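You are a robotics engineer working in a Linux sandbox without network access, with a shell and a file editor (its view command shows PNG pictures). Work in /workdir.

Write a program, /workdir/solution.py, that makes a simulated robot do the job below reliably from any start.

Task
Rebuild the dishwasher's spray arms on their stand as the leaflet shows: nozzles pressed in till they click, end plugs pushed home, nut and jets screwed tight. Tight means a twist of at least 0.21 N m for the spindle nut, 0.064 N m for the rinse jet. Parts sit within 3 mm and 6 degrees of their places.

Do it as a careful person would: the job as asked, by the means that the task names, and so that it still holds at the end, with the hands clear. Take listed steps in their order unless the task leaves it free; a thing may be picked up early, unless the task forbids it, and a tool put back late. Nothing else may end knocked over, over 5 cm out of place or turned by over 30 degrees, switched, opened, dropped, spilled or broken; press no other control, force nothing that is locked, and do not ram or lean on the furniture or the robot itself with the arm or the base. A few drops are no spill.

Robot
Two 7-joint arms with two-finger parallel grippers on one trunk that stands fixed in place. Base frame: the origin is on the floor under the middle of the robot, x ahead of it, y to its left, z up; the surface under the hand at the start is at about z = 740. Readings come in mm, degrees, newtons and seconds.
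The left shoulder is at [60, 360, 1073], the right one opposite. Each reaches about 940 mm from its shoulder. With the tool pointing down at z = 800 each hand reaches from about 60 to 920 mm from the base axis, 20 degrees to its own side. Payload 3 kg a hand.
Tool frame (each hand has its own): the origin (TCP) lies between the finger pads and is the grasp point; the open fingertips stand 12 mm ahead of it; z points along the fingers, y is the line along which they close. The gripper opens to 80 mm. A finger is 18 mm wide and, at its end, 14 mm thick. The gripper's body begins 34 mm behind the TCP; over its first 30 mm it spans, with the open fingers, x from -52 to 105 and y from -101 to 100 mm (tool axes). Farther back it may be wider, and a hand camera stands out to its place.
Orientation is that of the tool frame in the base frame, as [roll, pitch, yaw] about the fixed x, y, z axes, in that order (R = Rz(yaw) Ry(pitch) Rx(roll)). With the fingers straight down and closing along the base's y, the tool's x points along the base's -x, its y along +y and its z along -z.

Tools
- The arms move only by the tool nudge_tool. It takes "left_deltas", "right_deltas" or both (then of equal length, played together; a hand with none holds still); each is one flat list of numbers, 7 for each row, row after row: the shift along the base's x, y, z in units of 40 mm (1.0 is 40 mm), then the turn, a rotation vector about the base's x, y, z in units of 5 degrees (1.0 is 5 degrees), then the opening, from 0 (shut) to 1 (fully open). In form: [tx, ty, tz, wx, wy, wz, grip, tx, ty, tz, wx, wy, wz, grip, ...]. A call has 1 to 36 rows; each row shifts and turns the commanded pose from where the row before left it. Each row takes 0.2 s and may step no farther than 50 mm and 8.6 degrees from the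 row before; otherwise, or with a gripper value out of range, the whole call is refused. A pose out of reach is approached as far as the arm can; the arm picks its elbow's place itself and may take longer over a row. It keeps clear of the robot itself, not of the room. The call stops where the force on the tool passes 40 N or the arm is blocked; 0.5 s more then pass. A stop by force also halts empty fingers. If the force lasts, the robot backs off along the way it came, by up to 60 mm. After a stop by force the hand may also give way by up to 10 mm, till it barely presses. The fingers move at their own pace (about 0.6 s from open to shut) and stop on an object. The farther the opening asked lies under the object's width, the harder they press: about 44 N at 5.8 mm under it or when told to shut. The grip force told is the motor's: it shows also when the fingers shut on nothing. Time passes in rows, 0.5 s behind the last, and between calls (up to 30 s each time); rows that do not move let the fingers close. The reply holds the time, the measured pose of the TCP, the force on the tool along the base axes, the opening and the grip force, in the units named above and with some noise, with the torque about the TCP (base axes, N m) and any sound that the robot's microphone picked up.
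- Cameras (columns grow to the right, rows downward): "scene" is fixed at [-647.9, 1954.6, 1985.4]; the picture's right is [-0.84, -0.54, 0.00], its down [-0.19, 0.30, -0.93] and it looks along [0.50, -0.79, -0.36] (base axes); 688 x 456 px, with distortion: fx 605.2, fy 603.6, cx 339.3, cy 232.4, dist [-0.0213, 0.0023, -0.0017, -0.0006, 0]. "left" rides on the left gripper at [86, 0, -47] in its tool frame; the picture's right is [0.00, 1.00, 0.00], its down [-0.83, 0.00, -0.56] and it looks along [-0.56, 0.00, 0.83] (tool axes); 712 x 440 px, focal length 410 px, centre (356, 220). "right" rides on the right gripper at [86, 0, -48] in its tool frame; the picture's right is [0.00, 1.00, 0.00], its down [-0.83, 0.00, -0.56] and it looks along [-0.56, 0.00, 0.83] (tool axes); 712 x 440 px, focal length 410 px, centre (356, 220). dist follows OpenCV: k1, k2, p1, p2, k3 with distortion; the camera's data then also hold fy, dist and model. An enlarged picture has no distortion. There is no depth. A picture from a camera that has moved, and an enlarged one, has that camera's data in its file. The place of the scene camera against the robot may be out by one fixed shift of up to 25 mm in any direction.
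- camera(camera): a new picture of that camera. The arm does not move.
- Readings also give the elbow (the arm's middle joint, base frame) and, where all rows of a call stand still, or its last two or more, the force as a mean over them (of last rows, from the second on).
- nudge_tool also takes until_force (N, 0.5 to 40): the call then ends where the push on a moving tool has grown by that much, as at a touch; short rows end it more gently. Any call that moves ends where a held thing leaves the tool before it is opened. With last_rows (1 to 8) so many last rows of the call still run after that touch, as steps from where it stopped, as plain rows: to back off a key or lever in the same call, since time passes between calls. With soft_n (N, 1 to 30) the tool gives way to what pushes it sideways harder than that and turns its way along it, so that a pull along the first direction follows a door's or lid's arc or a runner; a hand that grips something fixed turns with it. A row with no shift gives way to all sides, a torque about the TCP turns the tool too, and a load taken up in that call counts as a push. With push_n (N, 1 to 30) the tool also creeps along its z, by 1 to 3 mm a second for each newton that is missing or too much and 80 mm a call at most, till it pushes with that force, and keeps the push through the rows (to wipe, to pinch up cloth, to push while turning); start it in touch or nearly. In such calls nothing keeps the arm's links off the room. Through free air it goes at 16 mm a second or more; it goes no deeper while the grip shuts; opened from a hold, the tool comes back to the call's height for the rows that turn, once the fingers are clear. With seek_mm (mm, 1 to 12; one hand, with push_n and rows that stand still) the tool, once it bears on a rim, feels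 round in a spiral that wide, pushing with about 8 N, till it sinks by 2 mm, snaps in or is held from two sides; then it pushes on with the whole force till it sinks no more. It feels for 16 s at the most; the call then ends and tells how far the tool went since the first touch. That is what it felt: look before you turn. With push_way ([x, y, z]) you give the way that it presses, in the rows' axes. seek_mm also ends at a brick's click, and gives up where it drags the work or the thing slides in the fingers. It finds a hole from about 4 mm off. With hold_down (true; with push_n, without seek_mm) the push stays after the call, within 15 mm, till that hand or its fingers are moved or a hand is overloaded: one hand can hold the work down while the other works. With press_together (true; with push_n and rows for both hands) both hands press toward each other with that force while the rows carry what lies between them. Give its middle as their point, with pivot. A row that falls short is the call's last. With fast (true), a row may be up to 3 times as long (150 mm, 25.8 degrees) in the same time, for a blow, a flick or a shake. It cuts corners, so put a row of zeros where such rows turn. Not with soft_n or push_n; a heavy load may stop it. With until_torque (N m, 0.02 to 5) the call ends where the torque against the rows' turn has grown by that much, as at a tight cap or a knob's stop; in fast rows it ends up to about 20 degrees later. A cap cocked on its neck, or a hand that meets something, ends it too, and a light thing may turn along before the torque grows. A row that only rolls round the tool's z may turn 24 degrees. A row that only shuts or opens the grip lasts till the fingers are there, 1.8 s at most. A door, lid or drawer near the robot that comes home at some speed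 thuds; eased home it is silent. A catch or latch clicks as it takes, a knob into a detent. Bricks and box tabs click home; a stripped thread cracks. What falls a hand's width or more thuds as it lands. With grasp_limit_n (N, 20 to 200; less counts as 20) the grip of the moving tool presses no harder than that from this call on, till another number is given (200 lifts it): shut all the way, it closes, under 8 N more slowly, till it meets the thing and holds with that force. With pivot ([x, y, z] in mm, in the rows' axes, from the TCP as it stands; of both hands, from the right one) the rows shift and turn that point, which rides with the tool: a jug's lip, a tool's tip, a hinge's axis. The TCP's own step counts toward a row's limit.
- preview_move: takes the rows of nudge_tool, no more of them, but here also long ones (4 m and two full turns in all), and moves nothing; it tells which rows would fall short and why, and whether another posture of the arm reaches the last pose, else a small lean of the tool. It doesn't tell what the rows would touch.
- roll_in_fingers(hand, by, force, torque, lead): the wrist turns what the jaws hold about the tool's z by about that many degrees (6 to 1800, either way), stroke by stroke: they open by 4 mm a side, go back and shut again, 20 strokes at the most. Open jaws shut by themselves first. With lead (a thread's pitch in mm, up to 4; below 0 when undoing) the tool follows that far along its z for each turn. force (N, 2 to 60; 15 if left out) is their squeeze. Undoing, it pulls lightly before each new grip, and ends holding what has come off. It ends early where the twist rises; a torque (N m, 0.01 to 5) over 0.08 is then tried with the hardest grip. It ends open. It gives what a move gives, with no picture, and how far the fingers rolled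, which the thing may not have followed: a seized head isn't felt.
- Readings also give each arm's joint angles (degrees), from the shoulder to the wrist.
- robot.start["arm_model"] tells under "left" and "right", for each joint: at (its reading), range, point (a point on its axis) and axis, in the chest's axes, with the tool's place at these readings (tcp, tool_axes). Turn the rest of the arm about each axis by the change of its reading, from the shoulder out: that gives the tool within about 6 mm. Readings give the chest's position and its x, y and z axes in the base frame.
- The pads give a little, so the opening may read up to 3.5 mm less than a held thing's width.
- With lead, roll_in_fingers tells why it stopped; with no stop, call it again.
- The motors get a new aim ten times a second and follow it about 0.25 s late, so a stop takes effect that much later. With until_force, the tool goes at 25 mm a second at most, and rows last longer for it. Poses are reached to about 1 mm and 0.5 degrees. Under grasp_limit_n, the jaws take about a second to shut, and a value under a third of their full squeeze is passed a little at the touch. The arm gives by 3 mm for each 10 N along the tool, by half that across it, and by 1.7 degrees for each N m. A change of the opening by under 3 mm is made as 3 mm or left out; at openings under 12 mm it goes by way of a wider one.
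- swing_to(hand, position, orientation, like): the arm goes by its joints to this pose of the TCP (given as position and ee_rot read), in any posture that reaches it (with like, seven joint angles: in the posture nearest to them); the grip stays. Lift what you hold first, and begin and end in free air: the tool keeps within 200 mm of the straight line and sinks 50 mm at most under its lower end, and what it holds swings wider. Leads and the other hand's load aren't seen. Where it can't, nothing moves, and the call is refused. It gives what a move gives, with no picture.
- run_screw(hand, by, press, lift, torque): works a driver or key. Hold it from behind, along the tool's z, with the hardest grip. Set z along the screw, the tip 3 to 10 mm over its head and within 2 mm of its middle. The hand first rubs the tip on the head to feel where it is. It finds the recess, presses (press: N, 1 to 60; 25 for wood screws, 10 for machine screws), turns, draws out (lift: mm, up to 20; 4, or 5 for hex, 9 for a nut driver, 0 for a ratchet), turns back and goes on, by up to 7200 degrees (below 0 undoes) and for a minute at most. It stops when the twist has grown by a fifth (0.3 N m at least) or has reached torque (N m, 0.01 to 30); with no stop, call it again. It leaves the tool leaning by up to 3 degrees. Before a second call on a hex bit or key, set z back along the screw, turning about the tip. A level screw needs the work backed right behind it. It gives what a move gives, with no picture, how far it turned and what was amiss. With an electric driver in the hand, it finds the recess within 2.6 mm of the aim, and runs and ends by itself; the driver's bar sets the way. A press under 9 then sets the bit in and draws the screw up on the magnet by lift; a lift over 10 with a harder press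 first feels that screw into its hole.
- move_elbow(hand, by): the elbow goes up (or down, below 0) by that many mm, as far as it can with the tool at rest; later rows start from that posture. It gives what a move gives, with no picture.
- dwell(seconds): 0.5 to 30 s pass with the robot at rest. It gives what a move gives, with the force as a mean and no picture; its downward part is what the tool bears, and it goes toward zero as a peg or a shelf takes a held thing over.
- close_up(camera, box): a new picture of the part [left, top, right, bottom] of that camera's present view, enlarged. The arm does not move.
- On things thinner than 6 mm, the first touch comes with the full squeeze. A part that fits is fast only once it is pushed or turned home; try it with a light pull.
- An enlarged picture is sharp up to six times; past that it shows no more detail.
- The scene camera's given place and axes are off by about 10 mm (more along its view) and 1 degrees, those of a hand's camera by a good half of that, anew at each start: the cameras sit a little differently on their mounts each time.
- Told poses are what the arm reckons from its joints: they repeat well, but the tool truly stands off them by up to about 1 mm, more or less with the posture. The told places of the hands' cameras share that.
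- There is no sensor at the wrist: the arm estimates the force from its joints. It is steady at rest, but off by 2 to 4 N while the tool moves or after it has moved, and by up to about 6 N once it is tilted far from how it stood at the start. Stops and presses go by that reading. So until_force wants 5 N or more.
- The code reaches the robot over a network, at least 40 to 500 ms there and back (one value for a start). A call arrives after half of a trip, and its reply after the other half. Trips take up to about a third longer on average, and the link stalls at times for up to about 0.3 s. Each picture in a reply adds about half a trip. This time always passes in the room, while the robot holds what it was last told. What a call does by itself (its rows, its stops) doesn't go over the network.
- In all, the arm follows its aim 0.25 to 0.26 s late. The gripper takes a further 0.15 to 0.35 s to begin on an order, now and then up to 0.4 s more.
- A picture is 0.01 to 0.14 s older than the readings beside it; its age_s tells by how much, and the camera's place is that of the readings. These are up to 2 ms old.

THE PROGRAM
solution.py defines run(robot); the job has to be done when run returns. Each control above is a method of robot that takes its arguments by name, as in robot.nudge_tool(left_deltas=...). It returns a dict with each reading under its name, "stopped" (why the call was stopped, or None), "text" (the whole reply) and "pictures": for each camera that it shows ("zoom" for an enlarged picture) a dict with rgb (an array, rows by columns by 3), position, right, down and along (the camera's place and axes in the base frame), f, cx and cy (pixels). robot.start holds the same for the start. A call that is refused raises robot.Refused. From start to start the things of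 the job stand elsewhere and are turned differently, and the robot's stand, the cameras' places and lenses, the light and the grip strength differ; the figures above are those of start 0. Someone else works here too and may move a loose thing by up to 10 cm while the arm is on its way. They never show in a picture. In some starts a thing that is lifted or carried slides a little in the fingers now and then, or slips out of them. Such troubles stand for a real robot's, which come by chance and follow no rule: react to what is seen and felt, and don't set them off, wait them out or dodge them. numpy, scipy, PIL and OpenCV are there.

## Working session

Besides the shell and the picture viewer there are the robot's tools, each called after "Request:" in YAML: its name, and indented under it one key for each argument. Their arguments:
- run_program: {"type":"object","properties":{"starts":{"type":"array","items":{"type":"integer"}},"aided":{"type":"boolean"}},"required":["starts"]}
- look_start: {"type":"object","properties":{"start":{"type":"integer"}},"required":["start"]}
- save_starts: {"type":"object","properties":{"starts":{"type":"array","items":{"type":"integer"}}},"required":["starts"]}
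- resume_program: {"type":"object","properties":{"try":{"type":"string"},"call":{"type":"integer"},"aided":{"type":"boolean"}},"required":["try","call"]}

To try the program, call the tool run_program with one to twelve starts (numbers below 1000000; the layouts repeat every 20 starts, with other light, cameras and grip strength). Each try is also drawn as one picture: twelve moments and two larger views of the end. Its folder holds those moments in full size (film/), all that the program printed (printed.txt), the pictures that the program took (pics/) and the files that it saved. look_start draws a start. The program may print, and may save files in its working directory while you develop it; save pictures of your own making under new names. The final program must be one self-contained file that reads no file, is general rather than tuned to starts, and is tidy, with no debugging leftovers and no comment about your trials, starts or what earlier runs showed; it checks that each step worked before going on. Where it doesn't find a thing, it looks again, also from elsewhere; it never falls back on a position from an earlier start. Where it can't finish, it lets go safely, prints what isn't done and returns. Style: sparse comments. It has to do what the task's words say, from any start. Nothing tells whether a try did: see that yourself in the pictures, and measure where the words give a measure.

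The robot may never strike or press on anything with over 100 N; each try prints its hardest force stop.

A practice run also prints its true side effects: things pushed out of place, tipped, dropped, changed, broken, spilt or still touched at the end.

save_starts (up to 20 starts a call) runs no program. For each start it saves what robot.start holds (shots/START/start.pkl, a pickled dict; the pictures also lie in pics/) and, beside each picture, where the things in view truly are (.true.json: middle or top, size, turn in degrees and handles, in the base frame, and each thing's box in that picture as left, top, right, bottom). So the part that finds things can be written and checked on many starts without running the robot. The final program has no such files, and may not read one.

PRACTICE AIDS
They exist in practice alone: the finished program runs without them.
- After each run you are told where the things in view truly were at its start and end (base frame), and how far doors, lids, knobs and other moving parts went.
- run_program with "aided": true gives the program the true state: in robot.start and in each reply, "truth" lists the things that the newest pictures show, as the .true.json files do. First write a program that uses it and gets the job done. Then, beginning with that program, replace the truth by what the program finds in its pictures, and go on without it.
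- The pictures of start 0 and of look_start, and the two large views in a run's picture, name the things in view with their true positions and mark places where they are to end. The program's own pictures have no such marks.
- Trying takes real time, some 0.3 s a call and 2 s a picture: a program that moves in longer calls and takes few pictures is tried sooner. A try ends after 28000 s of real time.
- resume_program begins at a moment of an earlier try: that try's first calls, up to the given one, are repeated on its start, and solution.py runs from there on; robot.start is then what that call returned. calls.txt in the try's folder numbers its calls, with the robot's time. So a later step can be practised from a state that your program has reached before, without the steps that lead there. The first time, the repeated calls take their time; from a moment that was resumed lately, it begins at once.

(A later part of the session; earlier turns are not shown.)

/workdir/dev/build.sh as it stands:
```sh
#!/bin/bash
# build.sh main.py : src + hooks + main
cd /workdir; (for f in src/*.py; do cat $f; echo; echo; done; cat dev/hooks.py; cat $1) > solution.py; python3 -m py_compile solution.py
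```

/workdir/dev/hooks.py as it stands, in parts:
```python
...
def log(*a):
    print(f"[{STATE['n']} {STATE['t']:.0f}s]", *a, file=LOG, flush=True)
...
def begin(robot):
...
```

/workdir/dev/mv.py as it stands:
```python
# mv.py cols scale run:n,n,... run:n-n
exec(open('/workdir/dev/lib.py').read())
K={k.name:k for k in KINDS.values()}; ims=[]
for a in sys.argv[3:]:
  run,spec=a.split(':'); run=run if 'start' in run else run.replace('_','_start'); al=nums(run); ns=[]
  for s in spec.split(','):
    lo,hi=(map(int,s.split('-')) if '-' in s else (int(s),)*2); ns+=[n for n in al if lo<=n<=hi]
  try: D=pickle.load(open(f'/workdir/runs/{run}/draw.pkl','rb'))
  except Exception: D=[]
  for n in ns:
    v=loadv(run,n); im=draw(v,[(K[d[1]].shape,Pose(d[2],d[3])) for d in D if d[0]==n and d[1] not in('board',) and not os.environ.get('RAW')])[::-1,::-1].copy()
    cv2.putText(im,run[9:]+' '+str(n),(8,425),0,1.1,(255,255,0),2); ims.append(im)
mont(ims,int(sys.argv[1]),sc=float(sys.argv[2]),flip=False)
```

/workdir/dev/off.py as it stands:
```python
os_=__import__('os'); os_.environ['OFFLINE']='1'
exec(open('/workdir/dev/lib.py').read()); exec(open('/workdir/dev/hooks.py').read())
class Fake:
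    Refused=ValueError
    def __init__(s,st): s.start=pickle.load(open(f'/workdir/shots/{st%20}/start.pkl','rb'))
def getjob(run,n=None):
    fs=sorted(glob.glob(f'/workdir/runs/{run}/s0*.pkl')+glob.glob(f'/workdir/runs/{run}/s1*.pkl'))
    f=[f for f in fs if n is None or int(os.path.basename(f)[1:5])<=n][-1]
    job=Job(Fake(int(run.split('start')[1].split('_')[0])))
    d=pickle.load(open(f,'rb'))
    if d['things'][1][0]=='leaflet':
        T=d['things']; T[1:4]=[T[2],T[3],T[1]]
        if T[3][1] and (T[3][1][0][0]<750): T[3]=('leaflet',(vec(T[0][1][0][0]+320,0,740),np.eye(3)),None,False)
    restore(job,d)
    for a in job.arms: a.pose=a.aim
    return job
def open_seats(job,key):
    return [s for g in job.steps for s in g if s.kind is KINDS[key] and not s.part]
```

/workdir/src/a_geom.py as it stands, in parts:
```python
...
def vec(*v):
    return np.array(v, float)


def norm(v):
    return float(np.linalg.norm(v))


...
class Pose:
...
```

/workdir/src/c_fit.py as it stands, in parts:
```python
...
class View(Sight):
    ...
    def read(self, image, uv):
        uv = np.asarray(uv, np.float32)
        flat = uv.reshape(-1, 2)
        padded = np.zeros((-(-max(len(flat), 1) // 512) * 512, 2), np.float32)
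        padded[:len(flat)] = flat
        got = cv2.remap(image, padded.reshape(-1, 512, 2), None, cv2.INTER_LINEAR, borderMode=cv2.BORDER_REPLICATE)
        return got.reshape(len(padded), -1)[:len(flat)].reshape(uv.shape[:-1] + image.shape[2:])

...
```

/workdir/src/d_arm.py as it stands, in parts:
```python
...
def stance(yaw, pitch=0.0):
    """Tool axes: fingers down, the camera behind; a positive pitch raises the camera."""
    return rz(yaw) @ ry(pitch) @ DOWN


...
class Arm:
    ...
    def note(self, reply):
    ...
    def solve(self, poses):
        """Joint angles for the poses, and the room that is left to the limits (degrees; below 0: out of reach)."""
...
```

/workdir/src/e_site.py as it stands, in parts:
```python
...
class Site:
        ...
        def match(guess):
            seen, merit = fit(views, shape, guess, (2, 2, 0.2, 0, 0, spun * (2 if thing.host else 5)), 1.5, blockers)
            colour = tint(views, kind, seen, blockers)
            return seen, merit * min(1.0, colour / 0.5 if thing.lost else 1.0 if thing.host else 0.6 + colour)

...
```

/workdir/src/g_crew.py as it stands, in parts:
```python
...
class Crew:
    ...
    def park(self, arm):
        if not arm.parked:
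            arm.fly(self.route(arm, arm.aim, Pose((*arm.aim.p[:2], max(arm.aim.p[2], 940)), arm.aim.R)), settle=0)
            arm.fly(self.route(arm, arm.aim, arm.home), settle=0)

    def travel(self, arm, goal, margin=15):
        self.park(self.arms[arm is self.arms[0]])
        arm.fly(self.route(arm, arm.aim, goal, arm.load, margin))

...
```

```bash
cd /workdir; W=220 dev/lg 027_start30 130 | grep -v "hyp\|preview" | head -40; python3 dev/mv.py 4 0.55 027_30:145-152
```

```text
[131 289s] sight 131 blue nozzle [ 2.19 -2.24 -0.01 -0.   -0.    0.56] 0.64
[132 289s] sight 132 blue nozzle [-0.18  0.02  0.01 -0.   -0.    0.01] 0.72
[136 297s]   . nudge_tool {'left_deltas': 7, 'until_force': 9} [703.6, 14.8, 755.3] [-179.8, -37.6, -119.4] F[-0.6, -0.9, 1.6] T[0.32, 0.13, 0.12] w31.0 g0.1 q[14, 64, 10, 68, 33, 60, 60]
[141 303s] grip blue nozzle 15.6 17.0 [-0.29 -0.26 -0.05 -0.16 -0.09  0.14]
[145 319s] sight 145 stand [0. 0. 0. 0. 0. 0.] None
[147 321s] load 147 blue nozzle [-0.05  0.1  -0.06  0.    0.    0.  ] 0.69 15.6
[148 321s] sight 148 stand [0. 0. 0. 0. 0. 0.] None
[148 321s] sight 148 wash arm [0. 0. 0. 0. 0. 0.] None
[150 329s] sight 150 board [ 0.36  1.11 -0.    0.    0.    0.12] 0.78
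[150 329s] sight 150 blue nozzle [ 0.3  -0.21 -0.   -0.    0.    0.07] 0.4
[150 329s] sight 150 thrust ring [-1.24  0.48 -0.    0.    0.    0.  ] 0.67
[150 329s] sight 150 rinse arm [-1.47  0.92  0.    0.    0.   -0.09] 0.78
[150 329s] sight 150 square coupling [-0.35  1.07 -0.01  0.    0.    0.15] 0.74
[150 329s] sight 150 spindle nut [-0.99  0.33  0.    0.    0.    0.  ] 0.67
[150 329s] found stand [549.4  97.5 740. ] z[0. 0. 1.] yaw 52.0 0.74
[150 329s] found blue nozzle [599.4 319.  754. ] z[ 0. -0. -1.] yaw 0.0 0.65
[152 344s] sight 152 stand [0. 0. 0. 0. 0. 0.] None
[154 346s] load 154 blue nozzle [ 0.02  0.01  0.03  0.   -0.    0.  ] 0.68 15.6
[155 346s] sight 155 stand [0. 0. 0. 0. 0. 0.] None
[155 346s] sight 155 wash arm [0. 0. 0. 0. 0. 0.] None
[157 355s] sight 157 board [-0.2   0.42 -0.    0.    0.    0.03] 0.75
[157 355s] sight 157 blue nozzle [-0.26  0.08 -0.    0.    0.    0.  ] 0.64
[157 355s] sight 157 thrust ring [-0.02  0.2  -0.    0.    0.    0.  ] 0.66
[157 355s] sight 157 rinse arm [ 0.01  0.39 -0.01  0.    0.   -0.01] 0.75
[157 355s] sight 157 square coupling [-0.12  0.67 -0.    0.    0.    1.15] 0.74
[157 355s] sight 157 spindle nut [-0.03  0.28 -0.    0.    0.    0.  ] 0.7
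[157 355s] found stand [549.3  97.7 740. ] z[0. 0. 1.] yaw 52.0 0.74
[159 367s] sight 159 stand [0. 0. 0. 0. 0. 0.] None
[161 369s] load 161 blue nozzle [ 0.03 -0.02  0.04 -0.    0.   -0.  ] 0.68 15.6
[162 369s] sight 162 stand [0. 0. 0. 0. 0. 0.] None
[162 369s] sight 162 wash arm [0. 0. 0. 0. 0. 0.] None
[164 377s] sight 164 board [-0.79 -0.08  0.    0.    0.    0.03] 0.73
[164 377s] sight 164 blue nozzle [-0.42  0.09  0.    0.    0.    0.  ] 0.67
[164 377s] sight 164 thrust ring [-0.59 -0.04 -0.    0.    0.    0.  ] 0.65
[164 377s] sight 164 rinse arm [-0.65 -0.3   0.    0.    0.    0.14] 0.76
[164 377s] sight 164 square coupling [-0.77 -0.54 -0.    0.    0.   -2.12] 0.75
[164 377s] sight 164 spindle nut [-0.65 -0.1  -0.    0.    0.    0.  ] 0.71
[164 377s] found stand [548.7  97.8 740. ] z[0. 0. 1.] yaw 52.0 0.75
[164 377s] TROUBLE the blue nozzle did not go on
[168 391s]   . nudge_tool {'left_deltas': 15, 'until_force': 5} [704.8, 15.0, 755.5] [-179.6, -37.7, -119.9] F[1.5, -1.2, 0.5] T[0.37, 0.31, 0.09] w15.6 g26.5 q[6, 66, 21, 68, 20, 58, 65] stopped in row 11 (left hand): t
```

View /tmp/m.png

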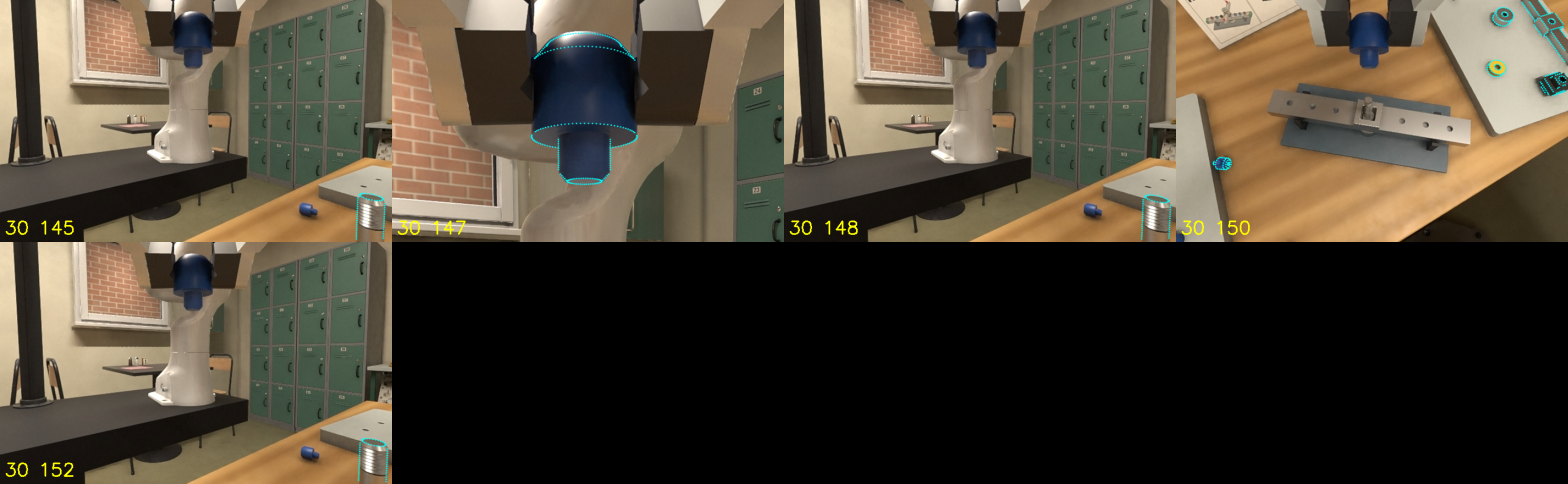

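```bash
cd /workdir; grep -a "TROUBLE" runs/027_start19/log.txt | cut -c1-260; grep -a "right_deltas\|'hand': 'right'" runs/027_start19/log.txt | grep -av preview | sed 's/ F\[.*\] T\[[^]]*\]//; s/ head pan.*//' | cut -c1-200 | awk '{print}' | sed -n 1,400p | awk 'NR%3==0' | head -60
```

```text
[58 147s] TROUBLE the right arm did not get through (stopped in row 5 (right hand): the held thing left the tool; the commanded pose is now the measured one)
[335 702s] TROUBLE the left arm did not get through (out of reach)
[338 710s] TROUBLE the left arm did not get through (out of reach)
[341 718s] TROUBLE the left arm did not get through (out of reach)
[344 726s] TROUBLE the left arm did not get through (out of reach)
[347 729s] TROUBLE the left arm did not get through (out of reach)
[350 732s] TROUBLE the left arm did not get through (out of reach)
[353 736s] TROUBLE the left arm did not get through (out of reach)
[7 14s]   . nudge_tool {'right_deltas': 8} [660.0, -350.0, 1060.0] [-180.0, -18.1, 180.0] w79.9 g0.0 q[1, 21, 0, 89, 0, 88, 1]
[13 22s]   . nudge_tool {'right_deltas': 6} [479.9, -110.1, 1060.2] [179.8, -28.8, -180.0] w79.9 g0.1 q[13, 6, 13, 110, 11, 90, 24]
[19 40s]   . nudge_tool {'right_deltas': 22} [502.3, -99.1, 923.7] [179.9, 0.2, -79.3] w79.9 g0.1 q[3, 8, 27, 134, -5, 39, -66]
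[24 54s]   . nudge_tool {'right_deltas': 20} [329.4, -699.4, 1100.3] [179.9, -0.1, 149.7] w79.9 g0.2 q[-29, -23, -21, 136, -8, 65, -14]
[51 134s]   . nudge_tool {'right_deltas': 3} [406.5, -377.0, 804.9] [-180.0, -37.5, 150.0] w33.0 g0.0 q[-10, 18, 2, 141, 15, 58, 10]
[54 139s]   . nudge_tool {'right_deltas': 2} [406.3, -377.0, 780.4] [180.0, -37.5, 149.9] w17.1 g37.1 q[-10, 22, 2, 140, 15, 55, 9]
[58 147s]   . nudge_tool {'right_deltas': 16} [505.0, -65.6, 935.4] [176.2, -13.8, -177.3] w0.0 g28.3 q[14, 14, 18, 121, 7, 56, 24]
[61 151s]   . nudge_tool {'right_deltas': 8} [465.0, -90.1, 1022.4] [179.8, -15.1, -146.2] w79.7 g0.1 q[14, 1, 20, 122, 0, 72, 0]
[69 167s]   . nudge_tool {'right_deltas': 3} [423.8, 12.7, 783.8] [-179.9, -37.5, -45.1] w33.7 g0.0 q[36, 33, 19, 122, -64, 55, -31]
[72 171s]   . nudge_tool {'right_deltas': 7, 'until_force': 9} [423.6, 13.4, 759.5] [-179.9, -37.5, -45.1] w33.7 g0.0 q[36, 36, 18, 120, -66, 55, -29]
[75 175s]   . nudge_tool {'right_deltas': 3} [424.7, 13.0, 759.6] [179.7, -37.1, -44.4] w33.7 g0.1 q[36, 36, 18, 120, -66, 54, -30]
[78 179s]   . nudge_tool {'right_deltas': 3} [423.6, 13.3, 771.3] [179.6, -37.8, -44.8] w18.1 g37.2 q[36, 35, 19, 121, -64, 56, -30]
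[85 191s]   . nudge_tool {'right_deltas': 4} [433.2, -72.3, 881.6] [-179.9, -37.5, -147.1] w18.1 g37.3 q[21, 26, 17, 113, -4, 80, 8]
[88 196s]   . nudge_tool {'right_deltas': 8, 'until_force': 7} [433.3, -72.6, 861.1] [-179.9, -37.6, -147.1] w18.1 g36.7 q[21, 28, 17, 113, -4, 78, 8]
[91 205s]   . nudge_tool {'right_deltas': 2} [433.7, -72.3, 789.7] [-179.9, -37.6, -147.1] w18.1 g37.3 q[22, 36, 15, 112, -7, 71, 9]
[96 213s]   . nudge_tool {'right_deltas': 5} [433.3, -72.9, 940.2] [-180.0, -37.5, -147.0] w25.1 g0.0 q[20, 20, 18, 112, -2, 87, 7]
[129 289s]   . nudge_tool {'right_deltas': 4} [483.2, 52.3, 777.9] [179.9, 0.0, -102.5] w35.1 g0.1 q[33, 36, 11, 116, -13, 29, -24]
[132 294s]   . nudge_tool {'right_deltas': 6, 'until_force': 9} [482.5, 53.4, 754.5] [-179.6, 0.0, -103.0] w35.1 g0.0 q[34, 39, 10, 116, -14, 26, -23]
[135 297s]   . nudge_tool {'right_deltas': 3} [483.3, 53.2, 754.0] [-179.6, 0.0, -102.5] w35.1 g0.1 q[34, 39, 10, 115, -14, 26, -23]
[138 302s]   . nudge_tool {'right_deltas': 3} [483.2, 54.3, 765.7] [179.9, 0.0, -102.5] w20.2 g36.7 q[33, 38, 11, 116, -14, 28, -24]
[141 312s]   . nudge_tool {'right_deltas': 15, 'until_force': 5} [377.8, 128.1, 772.3] [179.9, 0.1, 60.0] w20.2 g36.7 q[17, 45, 39, 115, -47, 37, -153]
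[144 317s]   . nudge_tool {'right_deltas': 4} [377.1, 128.0, 797.4] [179.9, 0.1, 60.0] w27.2 g0.0 q[15, 42, 41, 117, -45, 39, -154]
[147 332s]   . nudge_tool {'right_deltas': 7} [328.9, -699.7, 1100.7] [179.7, -0.5, 150.1] w27.2 g0.1 q[-96, -28, 40, 135, 18, 68, -37]
[186 408s]   . nudge_tool {'right_deltas': 3} [323.2, 142.9, 778.3] [-179.8, 0.2, -168.3] w27.2 g0.1 q[-48, -83, 104, 115, 90, 74, 6]
[189 413s]   . nudge_tool {'right_deltas': 3} [322.6, 143.2, 754.4] [180.0, -0.2, -168.8] w27.2 g0.2 q[-50, -81, 109, 114, 89, 70, 6]
[192 417s]   . nudge_tool {'right_deltas': 2} [322.8, 142.8, 755.1] [-179.8, 0.3, -168.3] w18.3 g37.4 q[-50, -81, 108, 114, 89, 69, 5]
[195 425s]   . nudge_tool {'right_deltas': 3} [589.9, -202.3, 765.6] [179.9, 0.2, -104.9] w18.3 g37.6 q[-96, -74, 111, 118, 85, 64, -105]
[198 431s]   . nudge_tool {'right_deltas': 2} [590.3, -201.7, 755.1] [179.9, 0.2, -104.9] w25.3 g0.0 q[-96, -76, 112, 117, 86, 65, -105]
[201 442s]   . nudge_tool {'right_deltas': 19} [330.5, -701.3, 1101.0] [-179.9, -0.2, 149.7] w25.3 g0.0 q[-132, -57, 62, 132, 48, 86, -60]
[211 468s]   . nudge_tool {'right_deltas': 3} [594.0, -200.8, 778.4] [-179.9, 0.2, -135.7] w31.4 g0.0 q[-93, -81, 105, 118, 89, 72, -74]
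[214 473s]   . nudge_tool {'right_deltas': 2} [594.4, -200.0, 754.3] [180.0, -0.3, -135.7] w15.3 g37.1 q[-94, -83, 108, 116, 91, 71, -74]
[217 484s]   . nudge_tool {'right_deltas': 3} [384.2, 132.4, 784.1] [179.9, -0.1, 30.0] w15.3 g36.8 q[-60, -73, 110, 111, 81, 66, -196]
[220 489s]   . nudge_tool {'right_deltas': 2} [383.7, 132.6, 774.1] [179.9, -0.1, 30.0] w22.3 g0.0 q[-60, -74, 111, 111, 81, 65, -196]
[223 504s]   . nudge_tool {'right_deltas': 36} [334.3, -630.0, 1090.4] [-179.6, 0.0, 169.9] w22.3 g0.0 q[-116, -62, 56, 141, 47, 86, -75]
```

```bash
cd /workdir; sed 's/ head pan, tilt: \[[^]]*\]//' runs/027_start16/log.txt | awk '{n=substr($1,2)+0} n>=208 && n<=240' | grep -av "hyp\|preview" | cut -c1-330
```

```text
[208 413s] sight 208 wash arm [-0.03  0.15  0.07  0.    0.    0.16] 0.53
[209 413s] inspect 209 blue nozzle [ 0.05 -0.35 -0.23  0.25  0.06  0.  ] -0.2 0.67
[209 413s] TRUTH [('spray arm stand', [446.0, -14.0, 793.0], 15.0, 0), ('steel wash arm', [448.0, -13.0, 788.0], 15.0, 0), ('blue wash nozzle', [366.0, 353.0, 763.0], -95.0, 0), ('blue wash nozzle', [286.0, 284.0, 748.0], 135.0, 90), ('blue wash nozzle', [494.0, 0.0, 796.0], -28.0, 0), ('blue wash nozzle', [527.0, 9.0, 795.0], 4
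[209 413s] plan blue nozzle right 8.9 RELAY [288.78 287.58 748.5 ] [38.  0.] [460.  140.  748.5] [-150.    0.] [-5.85  0.    8.  ] 17.0 3.0
[210 422s]   . nudge_tool {'left_deltas': 6} [528.7, 14.7, 939.9] [-179.9, 52.3, 61.5] F[1.5, 0.6, -1.7] T[-0.15, 0.15, -0.15] w22.7 g0.1 q[21, 21, 2, 116, 58, 66, -132]
[211 429s]   . nudge_tool {'left_deltas': 33} [330.9, 698.7, 1100.0] [-179.6, 0.0, -150.2] F[0.4, 0.3, 0.9] T[-0.07, 0.02, -0.05] w22.7 g0.1 q[-30, -22, -19, 136, -8, 65, -15]
[214 439s]   . nudge_tool {'right_deltas': 36} [281.6, 281.3, 800.1] [-180.0, 0.2, -141.9] F[-0.2, -1.0, 0.8] T[0.2, -0.08, 0.0] w47.5 g0.0 q[33, 57, 47, 93, -50, 53, 60]
[215 439s] sight 215 board [-0.01  0.27 -0.01  0.    0.   -0.05] 0.72
[215 439s] sight 215 red nozzle [-1.5  -0.57 -0.    0.    0.    0.  ] 0.45
[215 439s] sight 215 blue nozzle [ -0.45  -6.64  -0.01  -0.     0.   -84.21] 0.64
[216 439s] sight 216 blue nozzle [-0.33 -0.03  0.01 -0.    0.    1.56] 0.74
[217 444s]   . nudge_tool {'right_deltas': 14} [282.0, 286.9, 779.2] [-179.9, -0.2, 135.5] F[-1.5, -0.7, -1.6] T[0.32, -0.1, -0.09] w22.6 g0.1 q[66, 47, 5, 93, -5, 40, 119]
[218 445s]   . nudge_tool {'right_deltas': 3} [282.2, 286.0, 777.6] [-179.9, -0.2, 135.5] F[-0.1, 0.4, -0.3] T[0.19, 0.06, 0.02] w22.6 g0.0 q[66, 47, 5, 94, -6, 40, 119]
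[219 446s]   . nudge_tool {'right_deltas': 3} [282.3, 286.9, 778.6] [-179.9, 0.5, 135.5] F[-1.3, -0.9, -1.1] T[0.23, -0.12, 0.02] w22.6 g0.1 q[67, 47, 5, 93, -6, 40, 119]
[220 449s]   . nudge_tool {'right_deltas': 7, 'until_force': 9} [282.6, 285.9, 753.2] [-179.9, 0.5, 135.5] F[0.4, 0.6, -0.6] T[-0.02, -0.01, 0.07] w22.6 g0.0 q[77, 50, -6, 92, 7, 38, 111]
[221 450s]   . nudge_tool {'right_deltas': 3} [282.1, 286.0, 753.4] [179.7, 0.2, 135.5] F[0.1, -0.9, -0.7] T[0.03, -0.02, 0.06] w22.6 g0.0 q[78, 50, -8, 92, 9, 38, 110]
[222 451s]   . nudge_tool {'right_deltas': 3} [282.4, 286.6, 755.0] [-179.9, -0.2, 135.0] F[-0.3, -1.5, -0.3] T[0.1, -0.08, 0.13] w22.6 g0.0 q[78, 50, -8, 92, 10, 38, 110]
[223 452s]   . nudge_tool {'right_deltas': 3} [282.3, 286.7, 755.1] [-179.9, -0.2, 135.5] F[-0.5, -0.9, -1.4] T[0.05, -0.11, 0.1] w22.6 g0.0 q[78, 50, -8, 92, 10, 38, 110]
[224 454s]   . nudge_tool {'right_deltas': 3} [282.3, 286.8, 754.0] [-179.9, -0.2, 135.5] F[-0.6, -1.5, -0.9] T[0.15, -0.12, 0.17] w22.6 g0.1 q[78, 50, -8, 92, 10, 38, 110]
[225 455s]   . nudge_tool {'right_deltas': 2} [282.3, 286.4, 754.1] [-179.9, 0.3, 135.5] F[0.5, -0.6, 0.3] T[0.15, 0.14, 0.16] w15.8 g23.4 q[78, 50, -8, 92, 9, 39, 110]
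[225 455s] grip blue nozzle 15.8 17.0 [-0.01 -0.13 -0.26 -0.28 -0.14  0.14]
[226 456s]   . nudge_tool {'right_deltas': 3} [282.5, 286.5, 765.8] [-179.9, 0.3, 135.5] F[0.0, -0.7, -1.7] T[0.2, 0.09, -0.19] w15.8 g22.9 q[78, 49, -8, 93, 9, 39, 110]
[227 458s]   . nudge_tool {'right_deltas': 36} [282.4, 286.8, 811.5] [-179.9, 0.3, 135.5] F[0.8, -0.4, 0.2] T[-0.05, -0.01, -0.18] w15.8 g22.3 q[70, 43, 1, 94, -2, 43, 117] right hand out of reach, approached as far as the arm can: row 2 (row 2: the arm would meet the other arm; short by 9.0 mm and 0.0 degrees)
[228 461s]   . nudge_tool {'right_deltas': 14} [319.5, 264.2, 772.2] [-180.0, 0.2, -178.3] F[-1.1, -3.0, 4.0] T[0.2, -0.28, -0.03] w15.5 g23.1 q[62, 47, 6, 95, -8, 38, 70] stops so far: 1, the hardest at 46 N stopped in row 12 (right hand): the force on the tool passed its limit at 46 N (the readings are from after the stop); th
[228 461s] TROUBLE the right arm did not get through (stopped in row 12 (right hand): the force on the tool passed its limit at 46 N (the readings are from after the stop); the commanded pose is now the measured one)
[229 462s]   . nudge_tool {'right_deltas': 2} [319.1, 264.2, 772.2] [-180.0, 0.3, -178.3] F[-0.5, -2.2, 1.4] T[0.24, -0.31, -0.02] w15.5 g22.5 q[62, 47, 6, 95, -8, 38, 70] stops so far: 1, the hardest at 46 N
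[230 467s]   . nudge_tool {'right_deltas': 21} [318.5, 263.9, 940.2] [179.9, 0.3, -178.3] F[-1.6, -0.8, -2.1] T[0.2, -0.21, -0.24] w15.5 g23.0 q[61, 30, 8, 96, -5, 54, 69] stops so far: 1, the hardest at 46 N
[231 470s]   . nudge_tool {'right_deltas': 12} [282.5, 286.5, 783.6] [179.8, -0.3, 135.5] F[-0.4, -1.0, 1.5] T[0.28, -0.02, 0.07] w15.5 g23.3 q[75, 46, -5, 94, 6, 40, 112] stops so far: 1, the hardest at 46 N
[232 472s]   . nudge_tool {'right_deltas': 3} [282.1, 286.3, 764.4] [-179.8, 0.1, 135.5] F[-0.7, 1.5, -0.3] T[0.01, -0.17, 0.04] w15.5 g22.8 q[78, 49, -8, 93, 9, 39, 110] stops so far: 1, the hardest at 46 N
[233 475s]   . nudge_tool {'right_deltas': 15, 'until_force': 5} [282.2, 286.5, 752.5] [-179.8, 0.1, 135.5] F[0.0, 1.8, 0.1] T[-0.11, 0.06, -0.01] w15.5 g23.3 q[80, 51, -11, 92, 13, 39, 108] stops so far: 1, the hardest at 46 N stopped in row 13 (right hand): the force on the tool changed by as much as was asked; the commanded p
[233 475s] laid [-0.11 -0.03 -1.86 -0.21  0.07  0.14] [0.  1.8 0.1]
[234 476s]   . nudge_tool {'right_deltas': 3} [282.1, 286.5, 752.4] [-179.8, 0.1, 135.5] F[0.2, 1.8, 0.3] T[-0.11, 0.05, -0.02] w15.5 g23.3 q[80, 51, -11, 92, 13, 39, 108] stops so far: 1, the hardest at 46 N
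[235 478s]   . nudge_tool {'right_deltas': 2} [282.1, 286.5, 752.4] [-179.8, 0.1, 135.5] F[-0.3, 1.7, 0.4] T[-0.08, 0.01, -0.03] w22.6 g0.0 q[80, 51, -11, 92, 13, 39, 108] stops so far: 1, the hardest at 46 N
[236 479s]   . nudge_tool {'right_deltas': 4} [281.9, 286.1, 777.7] [-179.9, 0.1, 135.5] F[-0.7, -1.3, -1.2] T[0.08, 0.1, -0.24] w22.6 g0.1 q[81, 48, -11, 93, 13, 40, 108] stops so far: 1, the hardest at 46 N
[237 482s]   . nudge_tool {'right_deltas': 21} [282.2, 286.4, 816.1] [180.0, 0.1, 135.4] F[0.2, 0.9, -1.0] T[-0.03, 0.12, -0.08] w22.6 g0.0 q[69, 43, 3, 95, -3, 43, 117] right hand out of reach, approached as far as the arm can: row 6 (row 6: the arm would meet the other arm; short by 8.0 mm and 0.0 degrees) stops so far: 1, the
[237 482s] plan blue nozzle right 7.8 final [288.01 280.91 748.51] [135.  38.] [368.26 -37.16 792.03] [-73. -52.] [ 7.24 -0.   14.21] 17.0 7.0
[238 482s] plan blue nozzle right 10.4 final [288.01 280.91 748.51] [135.  45.] [368.26 -37.16 792.03] [-73. -45.] [-6.05  0.   15.08] 17.0 7.0
[239 482s] plan blue nozzle right 8.9 RELAY [288.01 280.91 748.51] [135.  -0.] [460.  140.  748.5] [30. -0.] [-5.85  0.    5.5 ] 17.0 3.0
```

```bash
cd /workdir; cat > /tmp/post.py <<'E'
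exec(open('/workdir/dev/off.py').read())
import collections
for run in sys.argv[1:]:
    job=getjob(run,60); A={a.side:a for a in job.arms}; rec={'left':[],'right':[]}
    for l in open(f'/workdir/runs/{run}/log.txt',errors='ignore'):
        m=re.match(r"\[(\d+) \d+s\]   \. nudge_tool \{'(left|right)_deltas.*?\} \[(.*?)\] \[(.*?)\].* q\[(.*?)\]",l)
        if m: rec[m[2]].append((int(m[1]),Pose(eval(m[3]),Rotation.from_euler('xyz',eval(m[4]),degrees=True).as_matrix()),vec(*eval(m[5]))))
    out=[]
    for s,r in rec.items():
        q=A[s].solve([p for _,p,_ in r])[0]; dev=np.array([np.abs(j-qq)[:6].max() for (_,_,j),qq in zip(r,q)])
        parked=np.array([norm(p.p-A[s].home.p)<10 for _,p,_ in r])
        out.append(f"{s[0]} park {np.sort(dev[parked].round().astype(int))[-5:]} n>50:{(dev[~parked]>50).sum()}/{len(dev)} at {[r[k][0] for k in np.flatnonzero((dev>50)&~np.r_[False,dev[:-1]>50])][:8]}")
    print(run,*out,flush=True)
E
python3 /tmp/post.py $(ls runs | grep "^02[67]")
```

```text
026_start11 l park [34 38 42 55 60] n>50:101/300 at [111, 207, 402, 417, 445] r park [ 39 113 113 114 114] n>50:68/247 at [126, 441]
026_start12 l park [ 29  37  55 120 120] n>50:102/302 at [270, 469, 512, 533, 553, 659, 669, 679] r park [54 54 55 55 58] n>50:193/316 at [193, 273, 427, 663, 673, 683, 693, 703]
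026_start13 l park [31 32 33 38 42] n>50:0/53 at [] r park [40 41 50 57 61] n>50:0/76 at [162, 250, 280]
026_start14 l park [37 40 48 49] n>50:0/352 at [] r park [24 25 42 44] n>50:0/155 at []
026_start15 l park [31 32 36 38 50] n>50:0/377 at [587] r park [37 39 40 43] n>50:0/210 at []
026_start16 l park [33 36 43 55 69] n>50:0/75 at [44, 105] r park [  5  35  40 112] n>50:25/103 at [135, 167]
026_start17 l park [23 38 45 51 57] n>50:9/247 at [44, 251, 454, 482, 489, 498, 547, 556] r park [12 24 32 36] n>50:21/172 at [410]
026_start18 l park [29 29 30 32 38] n>50:0/230 at [] r park [ 32  38 116 116 116] n>50:22/98 at [250]
026_start19 l park [63 64 67 72 76] n>50:15/482 at [44, 111, 230, 382, 396, 413, 427, 443] r park [ 18  24  24  45 117] n>50:84/293 at [123, 385, 401, 416, 430, 446, 466, 506]
026_start3 l park [  2  25  31  42 118] n>50:67/285 at [328, 413] r park [ 28  39  55  60 112] n>50:50/176 at [24, 76, 362, 377]
026_start8 l park [26 36 38 40 49] n>50:22/420 at [210, 341, 449, 748] r park [40 42 42 73 78] n>50:0/88 at [338, 428]
026_start9 l park [28 39 39 43 64] n>50:0/250 at [133] r park [ 2 26 26 27 63] n>50:0/334 at [212]
027_start16 l park [40 43 54 69 69] n>50:163/261 at [44, 108, 356, 366, 515, 556, 624, 766] r park [111 112 112 112 112] n>50:111/289 at [136, 168, 307]
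027_start18 l park [24 25 30 32 38] n>50:2/219 at [267] r park [ 32  38  51  72 115] n>50:26/266 at [248, 710, 742]
027_start19 l park [28 45 55 67] n>50:9/150 at [44, 123, 278] r park [24 32 42 78 78] n>50:33/103 at [145, 182]
027_start20 l park [ 3 37 37 43 54] n>50:46/232 at [387, 417, 445, 493] r park [25 32 37 57 60] n>50:194/257 at [262]
027_start21 l park [14 34 40 51 51] n>50:0/202 at [399, 670] r park [ 36  38  42  61 111] n>50:26/261 at [191, 650]
027_start22 l park [23 40 43 51 53] n>50:0/250 at [312, 396] r park [  5  34  40  57 114] n>50:14/116 at [333, 480]
027_start24 l park [34 34 38 40 50] n>50:0/313 at [503] r park [22 42 51 53] n>50:0/198 at [76, 334]
027_start27 l park [29 31 36 39 41] n>50:18/238 at [296] r park [ 9 32 35 41] n>50:0/75 at []
027_start3 l park [42 52 56 62 62] n>50:158/305 at [281] r park [ 55  60  71 113 115] n>50:50/161 at [24, 73, 312, 657, 704]
027_start30 l park [25 32 39 58 59] n>50:17/276 at [185, 192, 199, 226, 450, 514] r park [ 1  4 43 56] n>50:0/62 at [24]
027_start5 l park [27 30 33] n>50:0/226 at [] r park [33 42] n>50:0/34 at []
027_start6 l park [29 39 43 55 66] n>50:0/290 at [426, 536] r park [21 23 42 48] n>50:0/147 at []
```

```bash
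cd /workdir; cat dev/res.py; cat > dev/m3.py <<'E'
def run(robot):
    job = begin(robot)
    arm = job.arms[0]; arm.aim = arm.pose
    log('start', arm.joints, robot.start['right_elbow'])
    for by in (400, 400):
        r = arm.note(job.robot.move_elbow(hand='right', by=by)); log(r['right_elbow'], arm.joints, r['time'])
    arm.aim = arm.pose
    for p, yaw in (((330, 140, 900), 10), ((590, -200, 900), 75)):
        job.travel(arm, Pose(p, stance(yaw)))
    job.park(arm)
    r = arm.note(job.robot.move_elbow(hand='right', by=400)); log(r['right_elbow'], arm.joints, r['time'])
    arm.aim = arm.pose
    job.travel(arm, Pose((377, 128, 900), stance(-120)))
    job.park(arm)
    r = arm.note(job.robot.move_elbow(hand='right', by=400)); log(r['right_elbow'], arm.joints, r['time'])
E
ls runs/027_start19/s0*; python3 dev/res.py 027_start19 201 dev/m3.py
```

```text
import sys,glob,pickle,base64,os,subprocess
run,n,main=sys.argv[1],int(sys.argv[2]),sys.argv[3]
d=pickle.load(open(sorted(glob.glob(f'/workdir/runs/{run}/s{n:04d}_*.pkl'))[0],'rb'))
if 'start' not in d:
    st=pickle.load(open(f"/workdir/shots/{int(run.split('start')[1].split('_')[0])}/start.pkl",'rb')); d['start']={k:v for k,v in st.items() if k not in('pictures','truth')}
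subprocess.run(['/workdir/dev/build.sh',main])
open('/workdir/solution.py','a').write(f"import base64\nRESUME = pickle.loads(base64.b64decode({base64.b64encode(pickle.dumps(d))!r}))\n")
runs/027_start19/s0044_survey.pkl
runs/027_start19/s0095_step.pkl
runs/027_start19/s0121_step.pkl
runs/027_start19/s0144_step.pkl
runs/027_start19/s0176_step.pkl
runs/027_start19/s0199_step.pkl
runs/027_start19/s0221_step.pkl
runs/027_start19/s0258_step.pkl
runs/027_start19/s0275_step.pkl
runs/027_start19/s0304_step.pkl
runs/027_start19/s0334_step.pkl
runs/027_start19/s0353_end.pklTraceback (most recent call last):
  File "/workdir/dev/res.py", line 3, in <module>
    d=pickle.load(open(sorted(glob.glob(f'/workdir/runs/{run}/s{n:04d}_*.pkl'))[0],'rb'))
                       ~~~~~~~~~~~~~~~~~~~~~~~~~~~~~~~~~~~~~~~~~~~~~~~~~~~~~~~~^^^
IndexError: list index out of range
```

```bash
cd /workdir; python3 dev/res.py 027_start19 199 dev/m3.py; echo ok
```

```text
ok
```

Request:
resume_program:
  try: "027_start19"
  call: 201
  aided: true

```text
start 19: the program ran to its end; ended at 487 s after 13 calls; force stops 0; side effects: none; picture: runs/028_start19/film.png
truly, at the start (base frame, mm): spray arm stand middle [487.0, -52.0, 793.0], turned 17.0 degrees; bearing bush middle [402.0, -374.0, 769.0], turned -100.0 degrees; steel wash arm middle [495.0, 275.0, 774.0], turned 0.0 degrees; square coupling middle [395.0, -441.0, 775.0], turned -100.0 degrees; steel rinse arm middle [492.0, -525.0, 768.0], turned -100.0 degrees; thrust ring middle [466.0, -385.0, 764.0], turned -100.0 degrees; arm end plug middle [555.0, 161.0, 775.0], turned -94.0 degrees; arm end plug middle [623.0, 161.0, 775.0], turned -94.0 degrees; spindle nut middle [544.0, -460.0, 768.0],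 turned -100.0 degrees; blue wash nozzle middle [328.0, 140.0, 748.0], turned 145.0 degrees; blue wash nozzle middle [523.0, 327.0, 748.0], turned -110.0 degrees; blue wash nozzle middle [482.0, 54.0, 748.0], turned 76.0 degrees; blue wash nozzle middle [495.0, 145.0, 763.0], turned -90.0 degrees; red wash nozzle middle [338.0, 77.0, 748.0], turned -58.0 degrees; red wash nozzle middle [428.0, 318.0, 748.0], turned 91.0 degrees; rinse jet middle [633.0, -415.0, 765.0], turned -100.0 degrees
truly, at the end (base frame, mm): spray arm stand middle [430.0, -75.0, 793.0], turned 18.0 degrees; steel wash arm middle [430.0, -76.0, 788.0], turned 18.0 degrees; square coupling middle [395.0, -441.0, 775.0], turned -100.0 degrees; steel rinse arm middle [492.0, -525.0, 768.0], turned -100.0 degrees; thrust ring middle [466.0, -385.0, 764.0], turned -100.0 degrees; arm end plug middle [556.0, 161.0, 775.0], turned 180.0 degrees; arm end plug middle [624.0, 161.0, 775.0], turned -164.0 degrees; spindle nut middle [544.0, -460.0, 768.0], turned -100.0 degrees; blue wash nozzle middle [594.0, -201.0, 748.0], turned -46.0 degrees; blue wash nozzle middle [523.0, 327.0, 748.0], turned -110.0 degrees; blue wash nozzle middle [508.0, -51.0, 796.0], turned -177.0 degrees; blue wash nozzle middle [496.0, 145.0, 763.0], turned -90.0 degrees; red wash nozzle middle [338.0, 77.0, 748.0], turned -58.0 degrees; red wash nozzle middle [428.0, 318.0, 748.0], turned 91.0 degrees; rinse jet middle [633.0, -415.0, 765.0], turned -100.0 degrees; rinse jet middle [623.0, -474.0, 765.0], turned -100.0 degrees
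```

```bash
cd /workdir; sed 's/ head pan, tilt: \[[^]]*\]//; s/ F\[.*\] T\[[^]]*\]//' runs/028_start19/log.txt | cut -c1-260
```

```text
[199 0s] start [-131.7  -57.2   61.5  132.    47.6   86.3  -60.5] [277.1, -226.1, 1277.1]
[200 444s]   . move_elbow {'hand': 'right', 'by': 400} [330.3, -701.5, 1100.2] [-179.8, -0.2, 149.8] w25.3 g0.1 q[-81, -23, 27, 136, 11, 66, -30] right hand out of reach, approached as far as the arm can: row 1
[200 444s] [88.1, -298.0, 1392.1] [-81.  -23.3  26.8 135.8  11.   65.7 -30.5] 444.4
[201 445s]   . move_elbow {'hand': 'right', 'by': 400} [330.6, -701.3, 1100.5] [-179.8, -0.2, 149.8] w25.3 g0.0 q[-81, -23, 27, 136, 11, 66, -30] right hand out of reach, approached as far as the arm can: row 1
[201 445s] [87.9, -296.9, 1391.8] [-81.1 -23.3  26.9 135.8  11.1  65.7 -30.5] 445.4
[202 452s]   . nudge_tool {'right_deltas': 29} [330.7, 139.6, 899.1] [180.0, 0.2, -169.8] w25.3 g0.1 q[-47, -65, 98, 118, 70, 72, 10]
[203 456s]   . nudge_tool {'right_deltas': 16} [589.6, -200.5, 899.2] [180.0, 0.0, -104.8] w25.3 g0.0 q[-92, -54, 102, 122, 62, 63, -98]
[204 457s]   . nudge_tool {'right_deltas': 2} [590.1, -200.3, 940.0] [-179.9, 0.0, -104.9] w25.3 g0.1 q[-89, -52, 97, 121, 58, 66, -96]
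[205 462s]   . nudge_tool {'right_deltas': 19} [330.2, -699.4, 1101.2] [179.7, -0.1, 150.1] w25.3 g0.1 q[-124, -47, 59, 133, 40, 79, -54]
[206 464s]   . move_elbow {'hand': 'right', 'by': 400} [330.7, -699.5, 1100.7] [179.9, -0.1, 150.0] w25.3 g0.1 q[-74, -22, 20, 136, 8, 65, -28] right hand out of reach, approached as far as the arm can: row 1
[206 464s] [73.9, -305.1, 1395.1] [-73.9 -22.4  20.4 136.1   8.4  65.3 -28.4] 463.8
[207 472s]   . nudge_tool {'right_deltas': 36} [373.7, 46.6, 1006.6] [-180.0, 0.0, 33.0] w25.3 g0.1 q[11, -2, 41, 130, 2, 51, -162]
[208 475s]   . nudge_tool {'right_deltas': 11} [378.5, 128.5, 901.1] [179.9, 0.1, 59.7] w25.3 g0.1 q[20, 24, 38, 119, -22, 44, -168]
[209 476s]   . nudge_tool {'right_deltas': 2} [378.5, 128.3, 940.5] [179.9, 0.1, 59.7] w25.3 g0.0 q[17, 20, 41, 118, -18, 48, -171]
[210 484s]   . nudge_tool {'right_deltas': 36} [338.6, -554.8, 1082.6] [-179.9, 0.0, -162.9] w25.3 g0.0 q[-56, -41, 19, 152, 13, 67, -64]
[211 486s]   . nudge_tool {'right_deltas': 7} [330.3, -699.0, 1100.9] [-180.0, -0.2, 149.8] w25.3 g0.2 q[-74, -22, 21, 136, 8, 66, -28]
[212 487s]   . move_elbow {'hand': 'right', 'by': 400} [330.4, -698.9, 1100.6] [-180.0, -0.2, 150.0] w25.3 g0.0 q[-74, -22, 21, 136, 8, 65, -28] right hand out of reach, approached as far as the arm can: row 1
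[212 487s] [75.0, -304.0, 1393.9] [-74.2 -22.5  20.8 136.2   8.5  65.4 -28.5] 487.1
```

```bash
cd /workdir; grep -a "TROUBLE\|found \|plan " runs/027_start22/log.txt | cut -c1-190 | sed -n 14,80p
```

```text
[44 80s] found rinse jet [ 748.2 -336.   760. ] z[0. 0. 1.] yaw 43.5 0.6
[44 80s] found wash arm [681.4 374.3 760. ] z[0. 0. 1.] yaw 174.5 0.68
[44 80s] found rinse arm [ 654.8 -440.9  760. ] z[0. 0. 1.] yaw 17.1 0.71
[44 80s] found square coupling [ 530.1 -410.   760. ] z[0. 0. 1.] yaw 16.5 0.79
[44 80s] found bearing bush [ 505.8 -347.4  760. ] z[0. 0. 1.] yaw 7.5 0.72
[44 80s] found spindle nut [ 671.9 -359.9  760. ] z[0. 0. 1.] yaw 0.0 0.7
[44 80s] plan bearing bush right 4.2 final [ 505.84 -347.43  759.99] [-22.  38.] [673.61 -87.06 769.5 ] [-36.  38.] [-3.95  0.   19.46] 19.2 7.0
[77 154s] plan wash arm left 1.2 final [681.36 374.34 759.97] [-5. -0.] [673.41 -87.77 773.59] [-6.  0.] [35.5   0.   14.85] 36 7.0
[109 206s] plan blue nozzle left 8.6 RELAY [469.93 198.08 748.49] [-33.   7.] [575.   375.   768.52] [60.  7.] [-7.09  0.    6.43] 17.0 7.0
[128 245s] plan blue nozzle left 6.1 final [575.   375.   768.52] [60. 37.] [754.44 -96.58 791.6 ] [-96. -52.] [-7.24  0.   14.21] 17.0 7.0
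[130 245s] plan blue nozzle left 6.2 final [575.   375.   768.52] [60. 37.] [720.62 -93.1  791.6 ] [-111.  -52.] [-7.24  0.   14.21] 17.0 7.0
[174 310s] TROUBLE the blue nozzle is not in its place
[176 314s] plan blue nozzle left 8.6 RELAY [499.21 162.35 748.46] [178.  -7.] [580.   375.   768.52] [180.  -7.] [4.35 5.67 3.6 ] 21.2 3.0
[192 347s] plan blue nozzle left 6.4 final [580.   375.   768.52] [-90. -38.] [592.58 -79.91 791.43] [-126.   53.] [ 7.24  0.   14.21] 17.0 7.0
[225 391s] plan blue nozzle left 1.9 final [561.17 255.37 759.98] [-120.   -0.] [626.91 -82.67 791.94] [-156.    0.] [-0.    0.   15.25] 17.0 7.0
[254 431s] plan blue nozzle left 2.0 final [669.86 244.74 759.99] [-150.   -7.] [722.01 -92.86 791.78] [-36.  -7.] [ 1.27  0.   15.17] 17.0 7.0
[306 562s] TROUBLE the blue nozzle is not in its place
[310 570s] found blue nozzle [ 642.8 -188.   748.5] z[0.46 0.89 0.  ] yaw 62.8 0.54
[310 570s] plan blue nozzle right 8.2 RELAY [ 642.77 -187.99  748.5 ] [63. -0.] [580.   50.  748.5] [30. -0.] [-5.85  0.    5.5 ] 17.0 7.0
[331 614s] plan blue nozzle left 6.1 final [580.   50.  748.5] [30. 38.] [720.26 -91.9  791.71] [-111.  -52.] [ 7.24 -0.   14.21] 17.0 7.0
[353 654s] TROUBLE the left arm did not get through (out of reach)
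[362 678s] plan blue nozzle left 6.1 final [579.34  50.17 748.43] [30. 38.] [719.28 -91.6  791.56] [-111.  -52.] [ 7.24 -0.   14.21] 17.0 7.0
[394 726s] found blue nozzle [ 701.8 -214.5  748.5] z[0.67 0.74 0.  ] yaw 48.2 0.58
[394 726s] plan blue nozzle right 12.3 RELAY [ 701.81 -214.45  748.5 ] [-64.   1.] [630.   65.  748.5] [8. 1.] [8.81 0.02 4.15] 23.0 7.0
[416 770s] plan blue nozzle right 7.4 final [630.   65.  748.5] [120.  45.] [754.93 -90.36 791.44] [116. -45.] [-6.05  0.   15.08] 17.0 7.0
[445 810s] plan red nozzle left 7.8 RELAY [550.05 122.48 748.46] [15.  0.] [535.   85.  748.5] [-60.   0.] [-5.85  0.    5.5 ] 17.0 7.0
[463 854s] plan red nozzle right 7.1 final [535.   85.  748.5] [120.  45.] [556.77 -76.98 791.78] [-155.  -45.] [-6.05  0.   15.08] 17.0 7.0
[497 907s] plan red nozzle left 3.0 final [675.45 303.77 759.93] [30. 22.] [787.63 -99.89 792.08] [144.  22.] [ 1.42  0.   15.46] 17.0 7.0
[502 921s] plan red nozzle left 3.5 final [675.45 303.77 759.93] [-75. -22.] [787.63 -99.89 792.08] [-36. -22.] [ 1.42 -0.   15.46] 17.0 7.0
[504 921s] plan red nozzle left 3.8 final [675.45 303.77 759.93] [30. 30.] [787.63 -99.89 792.08] [174.  30.] [-0.54  0.   16.44] 17.0 7.0
[506 921s] plan red nozzle left 4.7 final [675.45 303.77 759.93] [-75. -22.] [787.63 -99.89 792.08] [-66. -22.] [-0.89 -0.   16.42] 17.0 7.0
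[508 921s] plan red nozzle left 4.9 final [675.45 303.77 759.93] [30. 22.] [787.63 -99.89 792.08] [129.  22.] [ 1.42  0.   15.46] 17.0 7.0
[510 921s] plan red nozzle left 5.2 final [675.45 303.77 759.93] [-75. -22.] [787.63 -99.89 792.08] [-21. -22.] [ 1.42 -0.   15.46] 17.0 7.0
[512 921s] plan red nozzle left 5.4 final [675.45 303.77 759.93] [45. 38.] [787.63 -99.89 792.08] [144.  37.] [ 1.97  0.   16.28] 17.0 7.0
[514 921s] plan red nozzle left 5.5 final [675.45 303.77 759.93] [30. 23.] [787.63 -99.89 792.08] [174.  22.] [-1.42  0.   15.46] 17.0 7.0
[516 921s] plan red nozzle left 6.5 final [675.45 303.77 759.93] [45. 38.] [787.63 -99.89 792.08] [174.  37.] [ 1.97  0.   16.28] 17.0 7.0
[518 921s] plan red nozzle left 6.6 final [675.45 303.77 759.93] [-75. -22.] [787.63 -99.89 792.08] [-51. -22.] [ 1.42 -0.   15.46] 17.0 7.0
[520 921s] plan red nozzle left 7.3 final [675.45 303.77 759.93] [45. 38.] [787.63 -99.89 792.08] [129.  37.] [ 1.97  0.   16.28] 17.0 7.0
[522 921s] plan red nozzle left 7.8 final [675.45 303.77 759.93] [30. 22.] [787.63 -99.89 792.08] [159.  22.] [ 1.42  0.   15.46] 17.0 7.0
[524 921s] TROUBLE the red nozzle is out of reach
[524 921s] plan red nozzle left 8.2 final [675.45 303.77 759.93] [-75. -30.] [787.63 -99.89 792.08] [-66. -30.] [ 0.11  0.   15.32] 17.0 7.0
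[526 921s] plan red nozzle left 8.3 final [675.45 303.77 759.93] [-75. -30.] [787.63 -99.89 792.08] [  9. -30.] [-0.54  0.   16.44] 17.0 7.0
[528 921s] plan red nozzle left 8.5 final [675.45 303.77 759.93] [-75. -30.] [787.63 -99.89 792.08] [-36. -30.] [-0.54  0.   16.44] 17.0 7.0
[530 921s] plan red nozzle left 8.7 final [675.45 303.77 759.93] [45. 38.] [787.63 -99.89 792.08] [-171.   38.] [ 1.97  0.   16.28] 17.0 7.0
[532 921s] plan red nozzle left 9.6 final [675.45 303.77 759.93] [45. 38.] [787.63 -99.89 792.08] [159.  37.] [-1.97  0.   16.28] 17.0 7.0
[534 921s] plan red nozzle left 10.6 final [675.45 303.77 759.93] [30. 30.] [787.63 -99.89 792.08] [129.  30.] [-0.54  0.   16.44] 17.0 7.0
[536 921s] plan red nozzle left 11.0 final [675.45 303.77 759.93] [30. 30.] [787.63 -99.89 792.08] [-171.   30.] [-0.54  0.   16.44] 17.0 7.0
[538 921s] plan red nozzle left 11.5 final [675.45 303.77 759.93] [-75. -30.] [787.63 -99.89 792.08] [-21. -30.] [-0.54  0.   16.44] 17.0 7.0
[540 921s] plan red nozzle left 11.5 final [675.45 303.77 759.93] [-75. -30.] [787.63 -99.89 792.08] [-51. -30.] [-0.54  0.   16.44] 17.0 7.0
[542 921s] plan red nozzle left 14.1 final [675.45 303.77 759.93] [30. 30.] [787.63 -99.89 792.08] [144.  30.] [-0.54  0.   16.44] 17.0 7.0
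[544 921s] plan red nozzle left 15.6 final [675.45 303.77 759.93] [30. 30.] [787.63 -99.89 792.08] [159.  30.] [-0.54  0.   16.44] 17.0 7.0
[546 921s] TROUBLE found no way to take the red nozzle
[548 965s] found red nozzle [675.3 311.2 768.5] z[-0.14 -0.99  0.  ] yaw -97.9 0.6
[548 965s] plan red nozzle left 8.8 RELAY [675.27 311.23 768.5 ] [-8.  0.] [675.   80.  748.5] [30.  0.] [-4.14 -4.14  3.6 ] 21.2 7.0
[554 978s] found red nozzle [674.9 304.  760. ] z[0. 0. 1.] yaw 0.0 0.72
[554 978s] TROUBLE found no way to take the red nozzle
[557 987s] found red nozzle [675.  311.2 768.5] z[-0.11 -0.99  0.  ] yaw -96.3 0.63
[557 987s] plan red nozzle left 8.8 RELAY [675.   311.16 768.5 ] [-6.  0.] [675.   80.  748.5] [30.  0.] [-4.14 -4.14  3.6 ] 21.2 7.0
[563 1000s] found red nozzle [674.9 304.1 760. ] z[0. 0. 1.] yaw 0.0 0.72
[563 1000s] TROUBLE found no way to take the red nozzle
[566 1008s] found red nozzle [675.4 311.2 768.5] z[-0.16 -0.99  0.  ] yaw -99.3 0.63
[566 1008s] plan red nozzle left 8.9 RELAY [675.37 311.21 768.5 ] [-9.  0.] [675.   80.  748.5] [30.  0.] [-4.14 -4.14  3.6 ] 21.2 7.0
[572 1021s] found red nozzle [674.9 304.2 760. ] z[0. 0. 1.] yaw 0.0 0.71
[572 1021s] TROUBLE found no way to take the red nozzle
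[575 1029s] found red nozzle [675.2 311.4 768.5] z[-0.14 -0.99  0.  ] yaw -97.9 0.65
[575 1029s] plan red nozzle left 8.9 RELAY [675.25 311.37 768.5 ] [-8. -0.] [675.   80.  748.5] [30. -0.] [-5.06  5.06  3.6 ] 21.2 7.0
[581 1042s] found red nozzle [674.9 304.2 760. ] z[0. 0. 1.] yaw 0.0 0.71
```

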